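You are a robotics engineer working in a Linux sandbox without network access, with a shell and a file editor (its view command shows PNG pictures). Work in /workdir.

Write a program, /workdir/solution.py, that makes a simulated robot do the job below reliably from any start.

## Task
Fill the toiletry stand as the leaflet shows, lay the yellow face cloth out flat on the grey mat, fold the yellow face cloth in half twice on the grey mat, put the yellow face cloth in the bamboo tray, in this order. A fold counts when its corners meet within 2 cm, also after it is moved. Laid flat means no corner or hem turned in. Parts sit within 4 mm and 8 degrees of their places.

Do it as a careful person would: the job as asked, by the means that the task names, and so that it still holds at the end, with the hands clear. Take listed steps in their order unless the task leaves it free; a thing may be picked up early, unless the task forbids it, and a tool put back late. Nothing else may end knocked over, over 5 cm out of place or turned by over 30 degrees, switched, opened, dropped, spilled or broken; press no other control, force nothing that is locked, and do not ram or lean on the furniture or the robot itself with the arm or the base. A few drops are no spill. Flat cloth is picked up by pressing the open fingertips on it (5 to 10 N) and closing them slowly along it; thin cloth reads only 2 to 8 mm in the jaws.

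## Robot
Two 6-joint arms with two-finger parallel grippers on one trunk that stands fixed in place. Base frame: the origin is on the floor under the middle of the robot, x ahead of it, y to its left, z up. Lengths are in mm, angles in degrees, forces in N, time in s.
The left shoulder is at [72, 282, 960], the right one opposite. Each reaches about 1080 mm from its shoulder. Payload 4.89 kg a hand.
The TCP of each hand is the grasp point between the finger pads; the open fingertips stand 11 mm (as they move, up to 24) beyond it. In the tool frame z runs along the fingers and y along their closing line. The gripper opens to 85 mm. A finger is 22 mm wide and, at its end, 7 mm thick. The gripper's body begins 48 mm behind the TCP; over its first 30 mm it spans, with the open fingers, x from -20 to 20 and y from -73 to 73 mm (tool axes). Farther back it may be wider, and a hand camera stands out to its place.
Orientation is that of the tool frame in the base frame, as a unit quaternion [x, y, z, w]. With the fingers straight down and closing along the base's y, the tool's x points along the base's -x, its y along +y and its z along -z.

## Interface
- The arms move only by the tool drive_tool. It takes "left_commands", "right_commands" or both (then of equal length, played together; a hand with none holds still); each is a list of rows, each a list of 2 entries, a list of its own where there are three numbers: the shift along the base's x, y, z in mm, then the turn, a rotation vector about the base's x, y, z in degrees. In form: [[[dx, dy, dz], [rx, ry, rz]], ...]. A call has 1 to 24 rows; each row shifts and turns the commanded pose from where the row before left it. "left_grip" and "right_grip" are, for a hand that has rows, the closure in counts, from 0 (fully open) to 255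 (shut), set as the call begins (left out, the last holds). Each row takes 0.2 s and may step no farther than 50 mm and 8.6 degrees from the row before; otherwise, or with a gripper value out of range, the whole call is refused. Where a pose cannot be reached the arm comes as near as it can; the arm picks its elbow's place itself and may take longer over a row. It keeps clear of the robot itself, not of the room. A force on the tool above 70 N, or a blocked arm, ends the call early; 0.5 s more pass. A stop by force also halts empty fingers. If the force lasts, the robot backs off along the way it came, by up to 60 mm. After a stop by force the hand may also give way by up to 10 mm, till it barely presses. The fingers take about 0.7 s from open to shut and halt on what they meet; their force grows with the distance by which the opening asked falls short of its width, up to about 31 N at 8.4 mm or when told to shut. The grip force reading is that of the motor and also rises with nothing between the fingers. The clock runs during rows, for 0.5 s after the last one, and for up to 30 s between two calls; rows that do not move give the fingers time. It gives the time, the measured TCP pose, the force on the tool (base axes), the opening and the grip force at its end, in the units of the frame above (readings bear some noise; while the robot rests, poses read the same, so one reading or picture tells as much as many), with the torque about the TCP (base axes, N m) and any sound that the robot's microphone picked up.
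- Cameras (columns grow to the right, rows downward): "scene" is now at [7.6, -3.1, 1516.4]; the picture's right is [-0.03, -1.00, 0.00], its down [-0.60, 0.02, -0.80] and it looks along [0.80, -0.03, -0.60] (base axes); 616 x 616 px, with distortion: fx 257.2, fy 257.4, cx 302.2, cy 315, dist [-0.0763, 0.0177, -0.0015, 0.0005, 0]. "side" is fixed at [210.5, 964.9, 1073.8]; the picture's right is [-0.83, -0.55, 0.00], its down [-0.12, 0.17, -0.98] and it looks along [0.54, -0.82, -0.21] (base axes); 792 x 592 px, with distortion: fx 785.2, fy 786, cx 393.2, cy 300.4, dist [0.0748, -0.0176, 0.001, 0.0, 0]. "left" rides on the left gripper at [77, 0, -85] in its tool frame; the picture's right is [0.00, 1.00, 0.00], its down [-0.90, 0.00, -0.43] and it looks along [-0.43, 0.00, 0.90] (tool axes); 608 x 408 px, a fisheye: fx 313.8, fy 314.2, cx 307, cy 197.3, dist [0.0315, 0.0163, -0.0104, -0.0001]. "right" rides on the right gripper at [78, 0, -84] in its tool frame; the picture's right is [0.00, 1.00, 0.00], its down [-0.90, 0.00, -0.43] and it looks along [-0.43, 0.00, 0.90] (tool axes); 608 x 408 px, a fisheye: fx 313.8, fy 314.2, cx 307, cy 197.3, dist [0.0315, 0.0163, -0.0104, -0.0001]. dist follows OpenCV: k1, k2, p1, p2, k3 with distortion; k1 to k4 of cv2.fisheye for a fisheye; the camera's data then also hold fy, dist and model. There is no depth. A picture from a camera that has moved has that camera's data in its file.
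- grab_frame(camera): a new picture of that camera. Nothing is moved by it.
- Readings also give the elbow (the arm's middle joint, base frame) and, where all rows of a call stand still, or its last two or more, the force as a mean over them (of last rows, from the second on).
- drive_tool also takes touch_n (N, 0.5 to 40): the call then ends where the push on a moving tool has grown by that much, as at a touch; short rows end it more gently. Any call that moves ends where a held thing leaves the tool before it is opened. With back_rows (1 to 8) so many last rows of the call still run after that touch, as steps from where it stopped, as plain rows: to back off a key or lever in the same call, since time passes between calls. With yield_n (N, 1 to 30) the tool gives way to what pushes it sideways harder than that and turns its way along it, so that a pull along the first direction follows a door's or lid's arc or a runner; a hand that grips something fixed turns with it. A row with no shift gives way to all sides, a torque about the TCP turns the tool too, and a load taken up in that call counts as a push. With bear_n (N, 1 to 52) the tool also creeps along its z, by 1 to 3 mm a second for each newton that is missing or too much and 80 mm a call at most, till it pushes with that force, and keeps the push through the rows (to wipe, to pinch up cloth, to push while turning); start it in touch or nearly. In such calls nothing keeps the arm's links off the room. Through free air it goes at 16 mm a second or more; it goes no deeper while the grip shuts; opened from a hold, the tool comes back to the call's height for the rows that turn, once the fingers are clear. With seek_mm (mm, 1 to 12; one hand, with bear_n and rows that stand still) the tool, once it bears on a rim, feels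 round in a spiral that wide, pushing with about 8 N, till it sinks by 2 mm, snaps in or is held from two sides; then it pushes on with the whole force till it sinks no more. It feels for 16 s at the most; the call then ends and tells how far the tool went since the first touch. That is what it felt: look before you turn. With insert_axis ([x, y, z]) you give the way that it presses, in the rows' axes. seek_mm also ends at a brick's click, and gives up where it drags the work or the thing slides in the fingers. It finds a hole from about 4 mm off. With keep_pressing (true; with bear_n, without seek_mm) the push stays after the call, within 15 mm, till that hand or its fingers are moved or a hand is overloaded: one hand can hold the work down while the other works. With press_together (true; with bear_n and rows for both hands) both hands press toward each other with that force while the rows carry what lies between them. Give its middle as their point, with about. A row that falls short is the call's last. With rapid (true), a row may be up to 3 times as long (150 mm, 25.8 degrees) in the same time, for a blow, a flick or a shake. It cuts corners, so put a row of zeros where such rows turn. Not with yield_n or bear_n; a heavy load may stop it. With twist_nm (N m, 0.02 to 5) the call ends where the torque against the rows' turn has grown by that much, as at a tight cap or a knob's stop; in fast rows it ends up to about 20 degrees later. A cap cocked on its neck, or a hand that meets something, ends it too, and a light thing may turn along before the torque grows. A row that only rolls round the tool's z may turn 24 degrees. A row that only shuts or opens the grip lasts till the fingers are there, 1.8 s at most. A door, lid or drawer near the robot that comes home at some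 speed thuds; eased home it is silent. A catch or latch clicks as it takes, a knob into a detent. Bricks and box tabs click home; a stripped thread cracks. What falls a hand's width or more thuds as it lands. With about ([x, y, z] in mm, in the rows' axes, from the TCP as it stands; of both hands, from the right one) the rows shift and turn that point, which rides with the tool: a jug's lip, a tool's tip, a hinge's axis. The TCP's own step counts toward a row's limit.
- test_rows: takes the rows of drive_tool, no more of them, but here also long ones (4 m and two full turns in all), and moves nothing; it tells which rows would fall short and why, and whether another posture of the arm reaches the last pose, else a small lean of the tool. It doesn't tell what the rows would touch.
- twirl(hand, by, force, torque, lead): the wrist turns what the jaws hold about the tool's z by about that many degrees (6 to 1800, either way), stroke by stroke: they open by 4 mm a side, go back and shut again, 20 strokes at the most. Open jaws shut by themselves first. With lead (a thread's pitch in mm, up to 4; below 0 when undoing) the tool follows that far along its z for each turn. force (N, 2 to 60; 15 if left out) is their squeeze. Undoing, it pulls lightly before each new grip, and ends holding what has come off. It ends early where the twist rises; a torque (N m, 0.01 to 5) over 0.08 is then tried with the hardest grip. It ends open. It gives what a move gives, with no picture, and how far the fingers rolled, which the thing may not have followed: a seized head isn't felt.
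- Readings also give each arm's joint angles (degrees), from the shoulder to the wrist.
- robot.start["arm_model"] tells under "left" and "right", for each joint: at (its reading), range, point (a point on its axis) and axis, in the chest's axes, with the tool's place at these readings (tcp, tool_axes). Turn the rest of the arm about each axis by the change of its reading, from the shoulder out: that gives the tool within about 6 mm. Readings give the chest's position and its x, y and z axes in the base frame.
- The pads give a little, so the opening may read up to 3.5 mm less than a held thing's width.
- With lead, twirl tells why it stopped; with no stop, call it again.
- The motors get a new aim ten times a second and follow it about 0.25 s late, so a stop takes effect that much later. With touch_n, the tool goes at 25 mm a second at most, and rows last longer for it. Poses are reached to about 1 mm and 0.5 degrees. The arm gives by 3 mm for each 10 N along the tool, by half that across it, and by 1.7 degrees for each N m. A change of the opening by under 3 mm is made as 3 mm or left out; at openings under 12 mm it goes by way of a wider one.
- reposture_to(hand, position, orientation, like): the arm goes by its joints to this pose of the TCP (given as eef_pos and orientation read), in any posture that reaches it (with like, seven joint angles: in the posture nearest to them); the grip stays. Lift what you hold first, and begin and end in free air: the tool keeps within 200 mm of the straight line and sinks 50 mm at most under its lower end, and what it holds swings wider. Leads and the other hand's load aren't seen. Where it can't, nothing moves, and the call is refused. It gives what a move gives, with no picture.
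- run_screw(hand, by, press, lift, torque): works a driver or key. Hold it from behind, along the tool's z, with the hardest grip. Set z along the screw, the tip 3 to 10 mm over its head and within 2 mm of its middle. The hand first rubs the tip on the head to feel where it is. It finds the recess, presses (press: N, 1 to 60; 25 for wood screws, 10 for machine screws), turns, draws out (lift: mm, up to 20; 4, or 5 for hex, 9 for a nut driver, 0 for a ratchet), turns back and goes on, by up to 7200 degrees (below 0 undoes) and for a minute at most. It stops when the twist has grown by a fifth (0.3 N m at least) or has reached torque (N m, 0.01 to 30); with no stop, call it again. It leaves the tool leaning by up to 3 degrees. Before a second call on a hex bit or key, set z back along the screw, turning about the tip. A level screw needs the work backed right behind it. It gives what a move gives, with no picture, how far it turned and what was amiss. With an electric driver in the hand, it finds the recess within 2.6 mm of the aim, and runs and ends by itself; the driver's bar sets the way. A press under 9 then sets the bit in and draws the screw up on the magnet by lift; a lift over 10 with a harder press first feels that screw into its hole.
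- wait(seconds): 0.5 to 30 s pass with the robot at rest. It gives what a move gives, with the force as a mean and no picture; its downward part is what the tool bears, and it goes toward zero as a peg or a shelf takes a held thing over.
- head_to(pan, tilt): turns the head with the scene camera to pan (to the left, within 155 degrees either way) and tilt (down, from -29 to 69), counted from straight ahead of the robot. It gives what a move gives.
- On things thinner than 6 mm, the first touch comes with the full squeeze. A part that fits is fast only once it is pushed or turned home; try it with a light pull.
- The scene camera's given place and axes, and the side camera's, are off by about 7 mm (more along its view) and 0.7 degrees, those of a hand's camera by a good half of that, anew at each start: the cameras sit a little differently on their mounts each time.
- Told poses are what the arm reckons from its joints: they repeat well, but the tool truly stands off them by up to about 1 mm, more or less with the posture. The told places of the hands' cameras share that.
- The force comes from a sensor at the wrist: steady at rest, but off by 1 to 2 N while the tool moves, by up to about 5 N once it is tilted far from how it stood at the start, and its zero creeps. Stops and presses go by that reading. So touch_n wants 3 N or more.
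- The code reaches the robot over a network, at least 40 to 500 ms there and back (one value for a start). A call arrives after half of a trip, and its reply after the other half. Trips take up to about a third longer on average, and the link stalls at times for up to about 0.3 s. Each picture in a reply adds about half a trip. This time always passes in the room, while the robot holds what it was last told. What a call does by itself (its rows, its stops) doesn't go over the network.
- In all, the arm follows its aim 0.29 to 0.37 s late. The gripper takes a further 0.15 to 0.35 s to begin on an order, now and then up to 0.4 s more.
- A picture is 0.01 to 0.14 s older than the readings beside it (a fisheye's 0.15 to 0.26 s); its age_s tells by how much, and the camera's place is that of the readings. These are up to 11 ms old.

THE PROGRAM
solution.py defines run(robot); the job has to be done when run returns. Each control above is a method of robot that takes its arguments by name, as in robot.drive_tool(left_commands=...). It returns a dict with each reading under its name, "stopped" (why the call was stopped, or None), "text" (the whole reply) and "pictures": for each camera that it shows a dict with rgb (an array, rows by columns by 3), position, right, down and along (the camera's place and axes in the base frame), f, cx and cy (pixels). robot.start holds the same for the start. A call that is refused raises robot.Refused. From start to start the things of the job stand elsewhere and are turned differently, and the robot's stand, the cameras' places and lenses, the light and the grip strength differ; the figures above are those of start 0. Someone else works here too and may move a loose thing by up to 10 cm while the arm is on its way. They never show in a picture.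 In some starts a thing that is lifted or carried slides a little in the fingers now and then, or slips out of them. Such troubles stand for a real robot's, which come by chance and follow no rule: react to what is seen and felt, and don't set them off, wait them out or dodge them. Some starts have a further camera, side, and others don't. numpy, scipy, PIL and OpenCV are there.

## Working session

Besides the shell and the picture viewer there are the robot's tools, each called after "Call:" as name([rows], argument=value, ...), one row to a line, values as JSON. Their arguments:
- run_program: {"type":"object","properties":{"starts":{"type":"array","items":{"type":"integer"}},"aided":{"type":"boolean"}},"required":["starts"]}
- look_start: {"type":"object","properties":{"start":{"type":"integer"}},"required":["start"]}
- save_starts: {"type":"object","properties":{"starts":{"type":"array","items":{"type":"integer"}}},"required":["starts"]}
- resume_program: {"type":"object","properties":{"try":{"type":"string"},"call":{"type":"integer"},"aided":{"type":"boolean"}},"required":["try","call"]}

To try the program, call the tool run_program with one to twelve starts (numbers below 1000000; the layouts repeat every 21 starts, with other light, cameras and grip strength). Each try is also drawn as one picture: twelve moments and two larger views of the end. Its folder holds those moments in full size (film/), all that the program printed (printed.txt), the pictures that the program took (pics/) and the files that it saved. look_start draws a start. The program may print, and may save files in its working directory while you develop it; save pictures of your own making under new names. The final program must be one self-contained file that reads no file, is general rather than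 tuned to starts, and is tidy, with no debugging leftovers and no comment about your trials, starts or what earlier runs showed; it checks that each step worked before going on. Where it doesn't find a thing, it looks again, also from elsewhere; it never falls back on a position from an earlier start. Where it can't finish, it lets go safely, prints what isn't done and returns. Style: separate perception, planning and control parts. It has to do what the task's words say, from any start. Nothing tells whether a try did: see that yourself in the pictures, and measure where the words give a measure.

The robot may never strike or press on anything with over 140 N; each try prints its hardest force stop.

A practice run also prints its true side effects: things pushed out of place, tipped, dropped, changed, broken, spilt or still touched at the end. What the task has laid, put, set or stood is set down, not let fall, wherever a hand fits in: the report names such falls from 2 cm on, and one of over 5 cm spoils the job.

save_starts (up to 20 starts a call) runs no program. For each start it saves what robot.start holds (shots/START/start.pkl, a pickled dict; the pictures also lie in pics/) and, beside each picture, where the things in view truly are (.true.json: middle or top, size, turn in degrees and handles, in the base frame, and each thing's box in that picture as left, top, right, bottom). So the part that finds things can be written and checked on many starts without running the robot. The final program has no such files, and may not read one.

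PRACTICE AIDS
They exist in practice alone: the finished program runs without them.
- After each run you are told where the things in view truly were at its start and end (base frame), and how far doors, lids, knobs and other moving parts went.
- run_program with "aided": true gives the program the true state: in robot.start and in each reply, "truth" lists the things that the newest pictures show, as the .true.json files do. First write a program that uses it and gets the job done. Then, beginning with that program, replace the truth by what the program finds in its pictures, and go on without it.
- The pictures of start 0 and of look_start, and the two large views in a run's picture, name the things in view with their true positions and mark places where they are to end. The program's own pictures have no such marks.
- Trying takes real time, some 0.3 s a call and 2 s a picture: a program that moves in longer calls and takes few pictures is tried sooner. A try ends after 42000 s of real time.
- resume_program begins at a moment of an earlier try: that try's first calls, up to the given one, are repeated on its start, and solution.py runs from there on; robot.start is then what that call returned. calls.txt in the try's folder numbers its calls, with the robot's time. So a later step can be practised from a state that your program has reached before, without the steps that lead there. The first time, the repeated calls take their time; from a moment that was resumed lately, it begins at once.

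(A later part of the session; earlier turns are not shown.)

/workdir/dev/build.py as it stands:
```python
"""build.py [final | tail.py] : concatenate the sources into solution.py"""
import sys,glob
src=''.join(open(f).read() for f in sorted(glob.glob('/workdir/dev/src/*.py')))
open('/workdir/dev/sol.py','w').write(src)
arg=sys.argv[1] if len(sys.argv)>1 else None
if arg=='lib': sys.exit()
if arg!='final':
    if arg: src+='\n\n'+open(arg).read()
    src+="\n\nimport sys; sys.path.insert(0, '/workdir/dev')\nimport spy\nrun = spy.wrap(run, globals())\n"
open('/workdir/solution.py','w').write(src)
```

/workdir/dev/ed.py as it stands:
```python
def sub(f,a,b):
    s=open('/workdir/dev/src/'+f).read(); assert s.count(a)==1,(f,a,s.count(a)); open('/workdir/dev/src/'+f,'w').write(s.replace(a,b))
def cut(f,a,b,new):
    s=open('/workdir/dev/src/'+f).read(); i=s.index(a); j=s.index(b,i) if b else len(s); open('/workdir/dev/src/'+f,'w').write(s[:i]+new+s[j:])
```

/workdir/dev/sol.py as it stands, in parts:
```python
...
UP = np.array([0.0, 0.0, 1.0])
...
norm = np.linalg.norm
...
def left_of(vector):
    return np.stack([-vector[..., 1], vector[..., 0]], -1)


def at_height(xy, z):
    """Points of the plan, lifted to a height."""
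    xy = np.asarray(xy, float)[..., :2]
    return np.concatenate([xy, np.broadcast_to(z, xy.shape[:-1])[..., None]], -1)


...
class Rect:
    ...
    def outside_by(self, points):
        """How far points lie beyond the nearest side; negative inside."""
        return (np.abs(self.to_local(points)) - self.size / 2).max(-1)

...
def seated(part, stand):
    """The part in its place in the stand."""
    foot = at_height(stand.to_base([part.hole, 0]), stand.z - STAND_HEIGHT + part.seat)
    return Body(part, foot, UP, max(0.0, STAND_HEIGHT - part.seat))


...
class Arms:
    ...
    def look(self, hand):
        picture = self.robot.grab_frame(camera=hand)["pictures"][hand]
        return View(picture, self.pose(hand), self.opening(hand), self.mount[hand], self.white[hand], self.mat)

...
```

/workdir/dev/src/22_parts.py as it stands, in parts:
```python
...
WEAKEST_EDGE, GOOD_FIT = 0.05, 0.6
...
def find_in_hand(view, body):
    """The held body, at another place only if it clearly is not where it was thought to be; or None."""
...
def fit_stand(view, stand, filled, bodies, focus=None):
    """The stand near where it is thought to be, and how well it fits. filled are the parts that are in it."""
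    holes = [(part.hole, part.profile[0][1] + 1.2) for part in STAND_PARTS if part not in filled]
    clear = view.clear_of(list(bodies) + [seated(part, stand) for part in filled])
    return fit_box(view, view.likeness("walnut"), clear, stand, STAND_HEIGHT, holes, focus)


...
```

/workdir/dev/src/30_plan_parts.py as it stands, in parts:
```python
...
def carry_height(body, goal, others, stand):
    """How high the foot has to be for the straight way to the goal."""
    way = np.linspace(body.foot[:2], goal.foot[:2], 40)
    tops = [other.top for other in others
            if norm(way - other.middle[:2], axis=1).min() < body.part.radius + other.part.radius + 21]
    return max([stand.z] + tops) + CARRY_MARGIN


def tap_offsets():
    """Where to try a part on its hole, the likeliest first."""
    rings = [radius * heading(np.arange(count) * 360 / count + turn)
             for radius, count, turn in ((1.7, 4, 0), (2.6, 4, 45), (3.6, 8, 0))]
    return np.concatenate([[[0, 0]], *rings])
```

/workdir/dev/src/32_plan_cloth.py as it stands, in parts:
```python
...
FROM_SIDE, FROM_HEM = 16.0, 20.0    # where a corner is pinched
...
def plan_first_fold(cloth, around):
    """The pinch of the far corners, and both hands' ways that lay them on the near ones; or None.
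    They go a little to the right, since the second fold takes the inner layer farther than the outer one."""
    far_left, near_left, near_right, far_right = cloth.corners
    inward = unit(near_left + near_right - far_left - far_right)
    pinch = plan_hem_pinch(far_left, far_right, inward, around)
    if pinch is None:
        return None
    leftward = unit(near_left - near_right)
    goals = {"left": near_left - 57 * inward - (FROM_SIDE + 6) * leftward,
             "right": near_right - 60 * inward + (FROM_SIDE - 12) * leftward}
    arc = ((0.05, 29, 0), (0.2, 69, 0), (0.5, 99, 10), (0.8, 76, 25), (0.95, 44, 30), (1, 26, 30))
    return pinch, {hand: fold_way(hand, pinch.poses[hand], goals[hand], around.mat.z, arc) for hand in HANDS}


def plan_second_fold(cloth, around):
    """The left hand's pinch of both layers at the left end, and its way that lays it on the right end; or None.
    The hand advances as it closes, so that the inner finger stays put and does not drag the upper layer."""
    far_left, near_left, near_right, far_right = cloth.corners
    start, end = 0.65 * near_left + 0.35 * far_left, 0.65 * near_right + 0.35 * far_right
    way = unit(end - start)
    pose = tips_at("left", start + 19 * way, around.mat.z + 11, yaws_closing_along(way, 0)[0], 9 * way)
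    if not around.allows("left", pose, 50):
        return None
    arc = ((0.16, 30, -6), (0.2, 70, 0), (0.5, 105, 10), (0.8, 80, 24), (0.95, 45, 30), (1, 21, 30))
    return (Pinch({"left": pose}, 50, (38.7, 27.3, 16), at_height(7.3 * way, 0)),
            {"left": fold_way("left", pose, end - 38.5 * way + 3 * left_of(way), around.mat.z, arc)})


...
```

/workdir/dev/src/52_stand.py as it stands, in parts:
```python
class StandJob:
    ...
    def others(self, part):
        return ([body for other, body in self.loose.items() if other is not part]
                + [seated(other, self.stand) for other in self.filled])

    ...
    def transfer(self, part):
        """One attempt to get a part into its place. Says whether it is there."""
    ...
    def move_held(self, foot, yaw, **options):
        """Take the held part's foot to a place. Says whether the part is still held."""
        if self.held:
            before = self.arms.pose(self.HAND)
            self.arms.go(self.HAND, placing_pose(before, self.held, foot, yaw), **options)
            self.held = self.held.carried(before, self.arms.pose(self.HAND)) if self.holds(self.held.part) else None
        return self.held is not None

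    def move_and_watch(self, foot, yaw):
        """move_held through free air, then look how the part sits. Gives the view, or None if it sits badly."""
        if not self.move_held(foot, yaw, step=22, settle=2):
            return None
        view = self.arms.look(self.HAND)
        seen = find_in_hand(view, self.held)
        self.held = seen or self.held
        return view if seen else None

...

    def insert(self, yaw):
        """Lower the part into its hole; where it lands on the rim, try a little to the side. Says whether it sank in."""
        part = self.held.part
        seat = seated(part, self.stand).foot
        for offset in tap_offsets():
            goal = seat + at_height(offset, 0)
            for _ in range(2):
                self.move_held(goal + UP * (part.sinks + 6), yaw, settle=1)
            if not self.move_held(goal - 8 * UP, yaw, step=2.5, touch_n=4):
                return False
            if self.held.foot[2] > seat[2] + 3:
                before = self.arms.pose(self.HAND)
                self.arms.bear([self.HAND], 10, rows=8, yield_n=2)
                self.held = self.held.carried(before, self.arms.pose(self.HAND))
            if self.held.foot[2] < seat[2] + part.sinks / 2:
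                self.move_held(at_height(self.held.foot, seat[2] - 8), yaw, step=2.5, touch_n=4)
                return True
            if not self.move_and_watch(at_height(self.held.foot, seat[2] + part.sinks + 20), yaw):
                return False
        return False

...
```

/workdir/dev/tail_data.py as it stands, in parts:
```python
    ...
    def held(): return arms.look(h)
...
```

```bash
cd /workdir/dev; python3 - <<'E'
from ed import *
cut('52_stand.py','    def move_and_watch(self, foot, yaw):','    def insert(self, yaw):','''    def move_and_watch(self, foot, yaw, **options):
        """move_held through free air, then look how the part sits.
        Gives the view, or None if the part is lost, held up on the way or has slid down in the fingers."""
        if not self.move_held(foot, yaw, step=22, settle=2, **options):
            return None
        view = self.arms.look(self.HAND)
        seen = find_in_hand(view, self.held)
        self.held = seen or self.held
        return view if seen and norm(seen.foot[:2] - foot[:2]) < 12 and seen.foot[2] > foot[2] - 12 else None

    def carry(self, transfer):
        """Bring the held part just over its place, and find the stand anew from there. Says whether that worked."""
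        part, yaw = self.held.part, transfer.place_yaw
        goal = seated(part, self.stand)
        lifted, brink, over = plan_part_way(self.held, goal, self.others(part), self.stand)
        if not (self.move_and_watch(lifted, transfer.grasp.yaw) and self.move_and_watch(brink, yaw, touch_n=4)):
            return False
        for foot in (over, goal.foot + UP * (part.sinks + 20)):
            view = self.move_and_watch(foot, yaw, touch_n=4)
            if view is None:
                return False
            stand, fit = fit_stand(view, self.stand, self.filled, [self.held], goal.foot[:2])
            if fit < GOOD_FIT:
                return False
        self.stand = stand
        return True

''')
sub('30_plan_parts.py','''def tap_offsets():''','''def plan_part_way(body, goal, others, stand):
    """Where a carried part's foot halts: lifted, just over the stand's side, and over the goal.
    A part that slides down on the way is seen at the second halt, before it can push the stand far."""
    way = at_height(np.linspace(body.foot, goal.foot, 100), carry_height(body, goal, others, stand))
    return way[0], way[np.argmax(stand.outside_by(way) < body.part.radius - 8)], way[-1]


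def tap_offsets():''')
sub('32_plan_cloth.py','''    goals = {"left": near_left - 57 * inward - (FROM_SIDE + 6) * leftward,
             "right": near_right - 60 * inward + (FROM_SIDE - 12) * leftward}''','''    goals = {"left": near_left - 59 * inward - (FROM_SIDE + 3) * leftward,
             "right": near_right - 59 * inward + (FROM_SIDE - 9) * leftward}''')
sub('32_plan_cloth.py','end - 38.5 * way + 3 * left_of(way)','end - 40 * way + 2 * left_of(way)')
E
python3 build.py; cat src/22_parts.py src/30_plan_parts.py
```

```text
# ------------------------------------------------------------------------------------------------------
# The parts, the stand and the tray
# ------------------------------------------------------------------------------------------------------

UPRIGHT = 8.0   # the most that an upright part seems to lean
WEAKEST_EDGE, GOOD_FIT = 0.05, 0.6
FAIR_MATCH, GOOD_MATCH, SURE_MATCH = 0.3, 0.5, 0.75


def silhouette_edges(view, clear, body, reach):
    """For each solid of the body: the edges near its silhouette, as edges_between gives them."""
    silhouettes, edges = [view.project(solid) for solid in body.solids], []
    reach = reach * view.scale_at(body.middle)
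    image = view.likeness(SOAP.colour) if body.part is SOAP else view.rgb  # a dark gap rings the soap in its dish
    for i, silhouette in enumerate(silhouettes):
        rim, normals = along_hull(silhouette, 32 if i else 64)
        for in_front in silhouettes[i + 1:]:
            visible = beyond_hull(in_front, rim) > reach / 2
            rim, normals = rim[visible], normals[visible]
        edges.append(edges_between(image, clear, rim - normals * reach, rim + normals * reach))
    return edges


def match(view, clear, body):
    """From 0 to 1: how well the picture agrees with the body, in its outline and in its colour."""
    scale, shares = view.scale_at(body.middle), []
    for solid, (pixels, steps) in zip(body.solids, silhouette_edges(view, clear, body, max(2.2, 4 / scale))):
        agreeing = (np.abs(beyond_hull(view.project(solid), pixels)) < 1.2 + 0.5 * scale) & (steps > WEAKEST_EDGE)
        shares.append(agreeing.sum() / max(np.isfinite(steps).sum(), 0.4 * len(steps), 1))
    coloured = (view.likeness(body.part.colour) > 0.5) & (clear > 0.5)
    inside = view.shadow_of(body.solids[:1], 0) & ~view.shadow_of(body.solids[1:], 0) & (clear > 0.5)
    around = view.shadow_of(body.solids, int(8 * scale) + 2) & ~view.shadow_of(body.solids, int(1.5 * scale) + 1)
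    filled = (coloured & inside).sum() / max(inside.sum(), 1)
    spilt = (coloured & around).sum() / max(around.sum(), 1)
    return float(np.mean(shares) * min(1.0, filled / 0.25) * (1 - spilt))


def fit_body(view, clear, body, shifts, turns=(), reaches=(6, 4, 2.5)):
    """Move a body till its silhouette lies on the picture's edges.
    shifts are vectors and turns are rotation vectors, each as long as that motion is likely to be."""
    shifts, turns = np.reshape(shifts, (-1, 3)), np.reshape(turns, (-1, 3))
    scale, solids = view.scale_at(body.middle), [solid - body.middle for solid in body.solids]

    def motion(values):
        turn = Rotation.from_rotvec(values[len(shifts):] @ turns, degrees=True)
        return body.middle + values[:len(shifts)] @ shifts, turn

    def moved(values):
        place, turn = motion(values)
        return replace(body, foot=place + turn.apply(body.foot - body.middle), axis=turn.apply(body.axis))

    def misfit(values, seen):
        place, turn = motion(values)
        return np.concatenate([beyond_hull(view.project(place + turn.apply(solid)), pixels) / scale
                               for solid, pixels in zip(solids, seen)] + [0.4 * values])

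    values = np.zeros(len(shifts) + len(turns))
    for reach in reaches:
        seen = [pixels[step > WEAKEST_EDGE] for pixels, step in silhouette_edges(view, clear, moved(values), reach)]
        values = least_squares(misfit, values, args=(seen,), loss="cauchy", f_scale=reach / 5, ftol=1e-3).x
    return moved(values)


def spots_of(view, part, area):
    """Pixels in the middle of patches that have the part's colour and about its size."""
    z = area.z + part.profile[-1][0] * 0.75
    plan = Plan(view, area.centre, area.size.max() / 2, z, pitch=3.0)
    patch = plan.of(view.likeness(part.colour) * view.clear > 0.5)
    score = cv2.GaussianBlur(patch, (0, 0), part.radius / 6) - cv2.GaussianBlur(patch, (0, 0), part.radius / 1.5)
    peaks = (score > 0.15) & (score == cv2.dilate(score, disc(6))) & (area.outside_by(plan.points) < 0)
    return plan.pixels[peaks][np.argsort(-score[peaks])][:6]


def guesses_at(view, part, spot, z):
    """The part on a level surface behind a pixel: upright, then on its side along the patch of its colour."""
    body_height = part.profile[-1][0]
    for share in (0.75, 0.55, 0.95):
        yield standing(part, view.to_plane(spot, z + body_height * share), z)
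    plan = Plan(view, view.to_plane(spot, z + part.radius), body_height, z + part.radius)
    patch = plan.points[plan.of(view.likeness(part.colour) * view.clear) > 0.5]
    if part.height > 2 * part.radius and len(patch) > 10:
        middle, direction = line_through(patch)
        for axis in at_height([direction, -direction], 0):
            yield Body(part, at_height(middle, z + part.radius) - axis * body_height / 2, axis)


def guesses_on(view, part, spot, stand):
    """The part in a hole of the stand or on top of it, if the pixel shows a place there."""
    for hole in STAND_PARTS if part is not SOAP else [SOAP]:
        body = seated(part, stand).moved(at_height((hole.hole - part.hole) * stand.axes[0], 0))
        if norm(view.project(body.middle) - spot) < 30 * view.scale_at(body.middle):
            yield body
    yield from (body for body in guesses_at(view, part, spot, stand.z) if stand.outside_by(body.middle) < 5)


def fit_resting(view, clear, body):
    """fit_body, by the motions that leave the body resting on a level surface."""
    return fit_body(view, clear, body, 10 * np.eye(3)[:2], 20 * UP if body.tilt > 45 else ())


def find_part(view, part, area, stand=None):
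    """The part within an area, or None, and how well it matches. It may lie or lean, but more likely stands."""
    def rated(body):
        return body, match(view, view.clear, body) - 0.1 * (body.tilt > UPRIGHT)

    found = [(None, 0.0)]
    for spot in spots_of(view, part, area):
        guesses = chain(guesses_at(view, part, spot, area.z), guesses_on(view, part, spot, stand) if stand else ())
        found += [rated(fit_resting(view, view.clear, guess)) for guess in guesses]
        if max(quality for _, quality in found) > SURE_MATCH:
            break
    body, quality = max(found, key=lambda option: option[1])
    if body and quality < SURE_MATCH:
        leaning, better = rated(fit_body(view, view.clear, body, 10 * np.eye(3), 20 * np.eye(3), reaches=(9, 6, 4, 2.5)))
        if better > quality + 0.1 and leaning.axis @ body.axis < np.cos(np.radians(UPRIGHT)):
            body, quality = leaning, better
    return (body if quality > GOOD_MATCH else None), quality


def find_again(view, body, others=()):
    """The body once more, near where it is thought to rest, or None."""
    clear, away = view.clear_of(others), at_height(unit(body.foot[:2] - view.origin[:2]), 0)
    fits = [fit_resting(view, clear, body.moved(shift * away)) for shift in (0, -5, 5)]
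    found = max(fits, key=lambda fit: match(view, clear, fit))
    return found if match(view, clear, found) > GOOD_MATCH else None


def find_in_hand(view, body):
    """The held body, at another place only if it clearly is not where it was thought to be; or None."""
    slides = sorted(np.arange(-6, body.part.height - body.part.tip_height, 6), key=abs)
    fits = [fit_body(view, view.clear, body.moved(-slide * UP), np.diag([0.5, 0.5, 8]), reaches=(4, 2.5))
            for slide in slides]
    matches = [match(view, view.clear, fit) - 0.05 * (norm(fit.foot - body.foot) > 4) for fit in fits]
    found = fits[int(np.argmax(matches))]
    if max(matches) < GOOD_MATCH:
        return None
    return found if norm(found.foot - body.foot) > 4 else body


def find_seated(view, part, stand, others=()):
    """The part if it sits in its place in the stand, else None."""
    clear, place = view.clear_of(others), seated(part, stand)
    found = fit_body(view, clear, place, 3 * np.eye(3)[:2], reaches=(3.5, 2.5))
    least_match, farthest = (FAIR_MATCH, 4.0) if part is SOAP else (GOOD_MATCH, 2.5)
    return found if match(view, clear, found) > least_match and norm(found.foot - place.foot) < farthest else None


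def box_points(rect, height):
    """Points on the top and bottom rims of a box whose top is the rectangle."""
    rim = rect.rim(2, share=1.0)[0]
    return np.concatenate([at_height(rim, rect.z), at_height(rim, rect.z - height)])


def fit_box(view, likeness, clear, rect, height, holes=(), focus=None, reaches=(9, 5, 3)):
    """Move a box on the table till its outline lies on the edges of its colour and its holes, given as
    (place along it, radius), lie on dark discs. What is near the focus counts most.
    Gives the box and the share of the visible edges that agree with it."""
    darkness, arc = -np.log(view.lightness + 6), np.arange(-110, 111, 7.5)
    near_rims = [heading(arc + bearing(view.origin[:2] - rect.to_base([place, 0]))) for place, _ in holes]

    def outline(box):
        return view.to_plane(view.project(box_points(box, height)), box.z)

    def misfit(values, rim, discs):
        box = replace(rect, centre=values[:2], yaw=values[2])
        errors = [beyond_hull(outline(box), rim) - values[3]]
        errors += [norm(box.to_local(disc) - [place, 0], axis=1) - radius - values[4]
                   for disc, (place, radius) in zip(discs, holes)]
        return np.concatenate(errors)

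    def weighted(values, rim, discs):
        points = np.concatenate([rim, *discs])
        weight = 1 if focus is None else 0.3 + np.exp(-(norm(points - focus, axis=1) / 60) ** 2)
        drift = values - [*rect.centre, rect.yaw, 0, 0]
        return np.concatenate([misfit(values, rim, discs) * weight, drift * [0.02, 0.02, 0.05, 1, 1]])

    values, box = np.array([*rect.centre, rect.yaw, 0, 0]), rect
    for reach in reaches:
        edges = [view.level_edges(likeness, clear, *along_hull(outline(box), 120), box.z, reach)]
        edges += [view.level_edges(darkness, clear, box.to_base([place, 0]) + radius * ring, ring, box.z, reach)
                  for (place, radius), ring in zip(holes, near_rims)]
        rim, *discs = [view.to_plane(pixels[fall > 0.15], box.z) for pixels, fall in edges]
        values = least_squares(weighted, values, args=(rim, discs), loss="cauchy", f_scale=reach / 6).x
        box = replace(rect, centre=values[:2], yaw=values[2])
    visible = sum(np.isfinite(fall).sum() for _, fall in edges)
    return box, float((np.abs(misfit(values, rim, discs)) < 1.5).sum() / max(visible, 50))


def fit_stand(view, stand, filled, bodies, focus=None):
    """The stand near where it is thought to be, and how well it fits. filled are the parts that are in it."""
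    holes = [(part.hole, part.profile[0][1] + 1.2) for part in STAND_PARTS if part not in filled]
    clear = view.clear_of(list(bodies) + [seated(part, stand) for part in filled])
    return fit_box(view, view.likeness("walnut"), clear, stand, STAND_HEIGHT, holes, focus)


def boxes_of(view, likeness, area, size, height):
    """Rough places of boxes of this size and colour, with their length along their first axis."""
    plan = Plan(view, area.centre, area.size.max() / 2, area.z + height, pitch=2.0)
    patches = cv2.morphologyEx(opened(plan.of(likeness * view.clear) > 0.5, 1), cv2.MORPH_CLOSE, disc(3))
    for outline in plan.outlines(patches)[:4]:
        rect = enclosing_rect(outline, area.z + height)
        if rect.size[1] > 1.3 * rect.size[0]:
            rect = enclosing_rect(outline, rect.z, 90)
        if np.all(np.abs(rect.size - size - 8) < 28):
            yield replace(rect, size=size)


def find_stand(view, area, filled):
    """The stand, with its first axis toward the mug's hole, or None."""
    best, best_fit = None, 0.55
    wood = np.max([view.likeness(name) for name in ["walnut"] + [part.colour for part in filled if part.cap]], axis=0)
    for rect in boxes_of(view, wood, area, STAND_SIZE, STAND_HEIGHT):
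        for turn in (0, 180):
            stand, _ = fit_stand(view, replace(rect, yaw=rect.yaw + turn), filled, ())
            stand, fit = fit_stand(view, stand, filled, ())
            fit += 0.05 * sum(find_seated(view, part, stand) is not None for part in filled)
            if fit > best_fit:
                best, best_fit = stand, fit
    return best


def find_tray(view, area):
    """The tray's rim, or None."""
    wood = np.maximum(view.likeness("bamboo"), view.likeness("walnut")) * (view.yellowness < CLOTH_YELLOWNESS)
    for rect in boxes_of(view, wood, area, TRAY_SIZE, TRAY_HEIGHT):
        tray, fit = fit_box(view, wood, view.clear, rect, TRAY_HEIGHT)
        if fit > 0.4:
            return tray
    return None


# ======================================================================================================
# Planning
# ======================================================================================================

def hand_spheres(pose, opening):
    """Spheres that cover the fingers, the gripper and its camera: their middles and their radii."""
    half = opening / 2
    paired = [(0, half + 3, tip_length(opening) - 10, 11), (0, half + 8, -10, 14), (0, half + 14, -35, 20),
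              (0, 53, -63, 22), (0, 25, -68, 22)]
    spheres = np.array(paired + [(x, -y, z, radius) for x, y, z, radius in paired]
                       + [(0, 0, -105, 42), (0, 0, -150, 45), (83, 0, -98, 28), (-50, 0, -120, 28)])
    return pose.to_base(spheres[:, :3]), spheres[:, 3]


def clearance(pose, opening, bodies, boxes=()):
    """The narrowest gap between the hand and bodies, or boxes that are given by their tops."""
    middles, radii = hand_spheres(pose, opening)
    distances = [body.distance_to(middles) for body in bodies]
    distances += [np.hypot(np.maximum(box.outside_by(middles), 0), np.maximum(middles[:, 2] - box.z, 0))
                  for box in boxes]
    return min([np.inf] + [float((distance - radii).min()) for distance in distances])


def yaws_closing_along(direction, liked):
    """The yaws at which the fingers close along a direction, the nearest to the liked one first."""
    return sorted(wrap(bearing(direction) - 90, 180) + np.array([-180, 0, 180]), key=lambda yaw: abs(yaw - liked))


def walls_of(tray):
    return [Rect(tray.to_base(normal * (tray.size - TRAY_WALL) / 2), tray.yaw,
                 np.where(normal, TRAY_WALL, tray.size), tray.z) for normal in SQUARE_NORMALS]


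# ------------------------------------------------------------------------------------------------------
# Taking and placing the parts
# ------------------------------------------------------------------------------------------------------

AMPLE_CLEARANCE = 14.0
CARRY_MARGIN = 24.0


@dataclass(frozen=True)
class Transfer:
    """How a part gets to its place: the hand's pose and opening as it takes it, and its yaw as it lets go."""
    grasp: Pose
    opening: float
    place_yaw: float


def grasp_pose(body, yaw, lean):
    """The pose that takes an upright part, leaning about the closing line only."""
    part = body.part
    pose = Pose(body.foot + UP * (part.tip_height + 11 * np.sin(np.radians(abs(lean)))), yaw, lean * heading(yaw))
    along, tips = pose.axes[:, 2], tip_length(2 * part.radius)
    return pose.moved(at_height(along * min(tips, part.height / 5), 0) - along * tips)


def release_opening(part):
    return 2 * part.radius + 14


def placing_pose(pose, body, foot, yaw):
    """The pose in which a hand that holds the body has its foot at a place, after turning it about the vertical."""
    turn = heading(yaw - pose.yaw)
    turned = Pose(pose.pos, yaw, pose.lean[0] * turn + pose.lean[1] * left_of(turn))
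    return turned.moved(foot - body.carried(pose, turned).foot)


def plan_transfer(hand, body, goal, others, stand):
    """The way to take a part and to set it in its place that best keeps the hand clear of all else."""
    def best(place, lean, openings, boxes):
        """(merit, pose, opening) of the best grasp of a part at a place."""
        options = []
        for turn, opening in product(range(-105, 106, 15), openings):
            pose = grasp_pose(place, bearing(outward_from(hand, place.foot)) + turn, lean)
            if wrist_span(hand, pose.up(100)) < LONGEST_SPAN - 5:
                gap = min(clearance(pose, opening, others, boxes), AMPLE_CLEARANCE)
                options.append((gap - 0.06 * abs(turn) - 0.25 * (openings[0] - opening), pose, opening))
        return max(options, key=lambda option: option[0], default=None)

    openings = [min(FULL_OPENING, 2 * body.part.radius + spare) for spare in (26, 14)]
    transfers = []
    for lean in range(0, 41, 4):
        take, place = best(body, lean, openings, [stand]), best(goal, lean, [release_opening(body.part)], [])
        if take and place:
            transfers.append((take[0] + place[0] - 0.2 * lean, Transfer(take[1], take[2], place[1].yaw)))
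    if not transfers:
        raise Trouble(f"the {body.part.name} is out of reach")
    return max(transfers, key=lambda option: option[0])[1]


def fallen_grasps(hand, body, opening, table_z):
    """Poses within reach that take a lying or leaning part across its middle, and how awkward they are."""
    toward_top, tips = unit(body.axis[:2]), tip_length(2 * body.part.radius)
    for yaw, lean, roll in product(yaws_closing_along(left_of(toward_top), 0), range(-30, 51, 10), (0, -12, 12, -22, 22)):
        pose = Pose(body.middle, yaw, -lean * toward_top).turned(Rotation.from_rotvec(roll * body.axis, degrees=True))
        pose = pose.moved((10 - tips) * pose.axes[:, 2])
        lowest = pose.to_base(list(product((-11, 11), (-opening / 2 - 5, opening / 2 + 5), [tips])))[:, 2].min()
        pose = pose.up(max(0, table_z + 1 - lowest))
        if yaw_is_possible(hand, pose.pos, pose.yaw) and wrist_span(hand, pose.up(60)) < LONGEST_SPAN:
            yield pose, 0.4 * abs(roll) + 0.1 * abs(lean)


def plan_righting(hand, body, spot, others, stand):
    """How to take a part that is not upright and to set it down at a free spot: upright if the hand can turn it
    so far, else on its side with its foot away from the robot. Gives the grasp, the opening and the last pose."""
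    opening, options = min(FULL_OPENING, 2 * body.part.radius + 22), []
    table = Rect(spot[:2], 0.0, np.array([2000.0, 2000.0]), stand.z - STAND_HEIGHT - 4)
    hinge, outward = at_height(-left_of(unit(body.axis[:2])), 0), outward_from(hand, spot)
    for grasp, awkwardness in fallen_grasps(hand, body, opening, stand.z - STAND_HEIGHT):
        merit = min(clearance(grasp, opening, others, [stand, table]), 4) * 3 - awkwardness
        for tilt, turn in product((0, 90), range(-180, 180, 30)):
            pose = grasp.turned(Rotation.from_rotvec(turn * UP, degrees=True)
                                * Rotation.from_rotvec((body.tilt - tilt) * hinge, degrees=True))
            held = body.carried(grasp, pose)
            pose = pose.moved(spot - at_height(held.middle, held.solids[0][:, 2].min()))
            if (norm(pose.lean) < 62 and yaw_is_possible(hand, spot, pose.yaw)
                    and wrist_span(hand, pose.up(150)) < LONGEST_SPAN and clearance(pose, opening, others, [stand, table]) > 2):
                worth = -40 - 10 * held.axis[:2] @ outward if tilt else (pose.lean @ outward - 2 * norm(pose.lean)) / 10
                options.append((merit + worth - abs(turn) / 60, grasp, pose))
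    if not options:
        raise Trouble(f"the {body.part.name} has fallen where the hand cannot take it")
    _, grasp, pose = max(options, key=lambda option: option[0])
    return grasp, opening, pose


def carry_height(body, goal, others, stand):
    """How high the foot has to be for the straight way to the goal."""
    way = np.linspace(body.foot[:2], goal.foot[:2], 40)
    tops = [other.top for other in others
            if norm(way - other.middle[:2], axis=1).min() < body.part.radius + other.part.radius + 21]
    return max([stand.z] + tops) + CARRY_MARGIN


def plan_part_way(body, goal, others, stand):
    """Where a carried part's foot halts: lifted, just over the stand's side, and over the goal.
    A part that slides down on the way is seen at the second halt, before it can push the stand far."""
    way = at_height(np.linspace(body.foot, goal.foot, 100), carry_height(body, goal, others, stand))
    return way[0], way[np.argmax(stand.outside_by(way) < body.part.radius - 8)], way[-1]


def tap_offsets():
    """Where to try a part on its hole, the likeliest first."""
    rings = [radius * heading(np.arange(count) * 360 / count + turn)
             for radius, count, turn in ((1.7, 4, 0), (2.6, 4, 45), (3.6, 8, 0))]
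    return np.concatenate([[[0, 0]], *rings])
```

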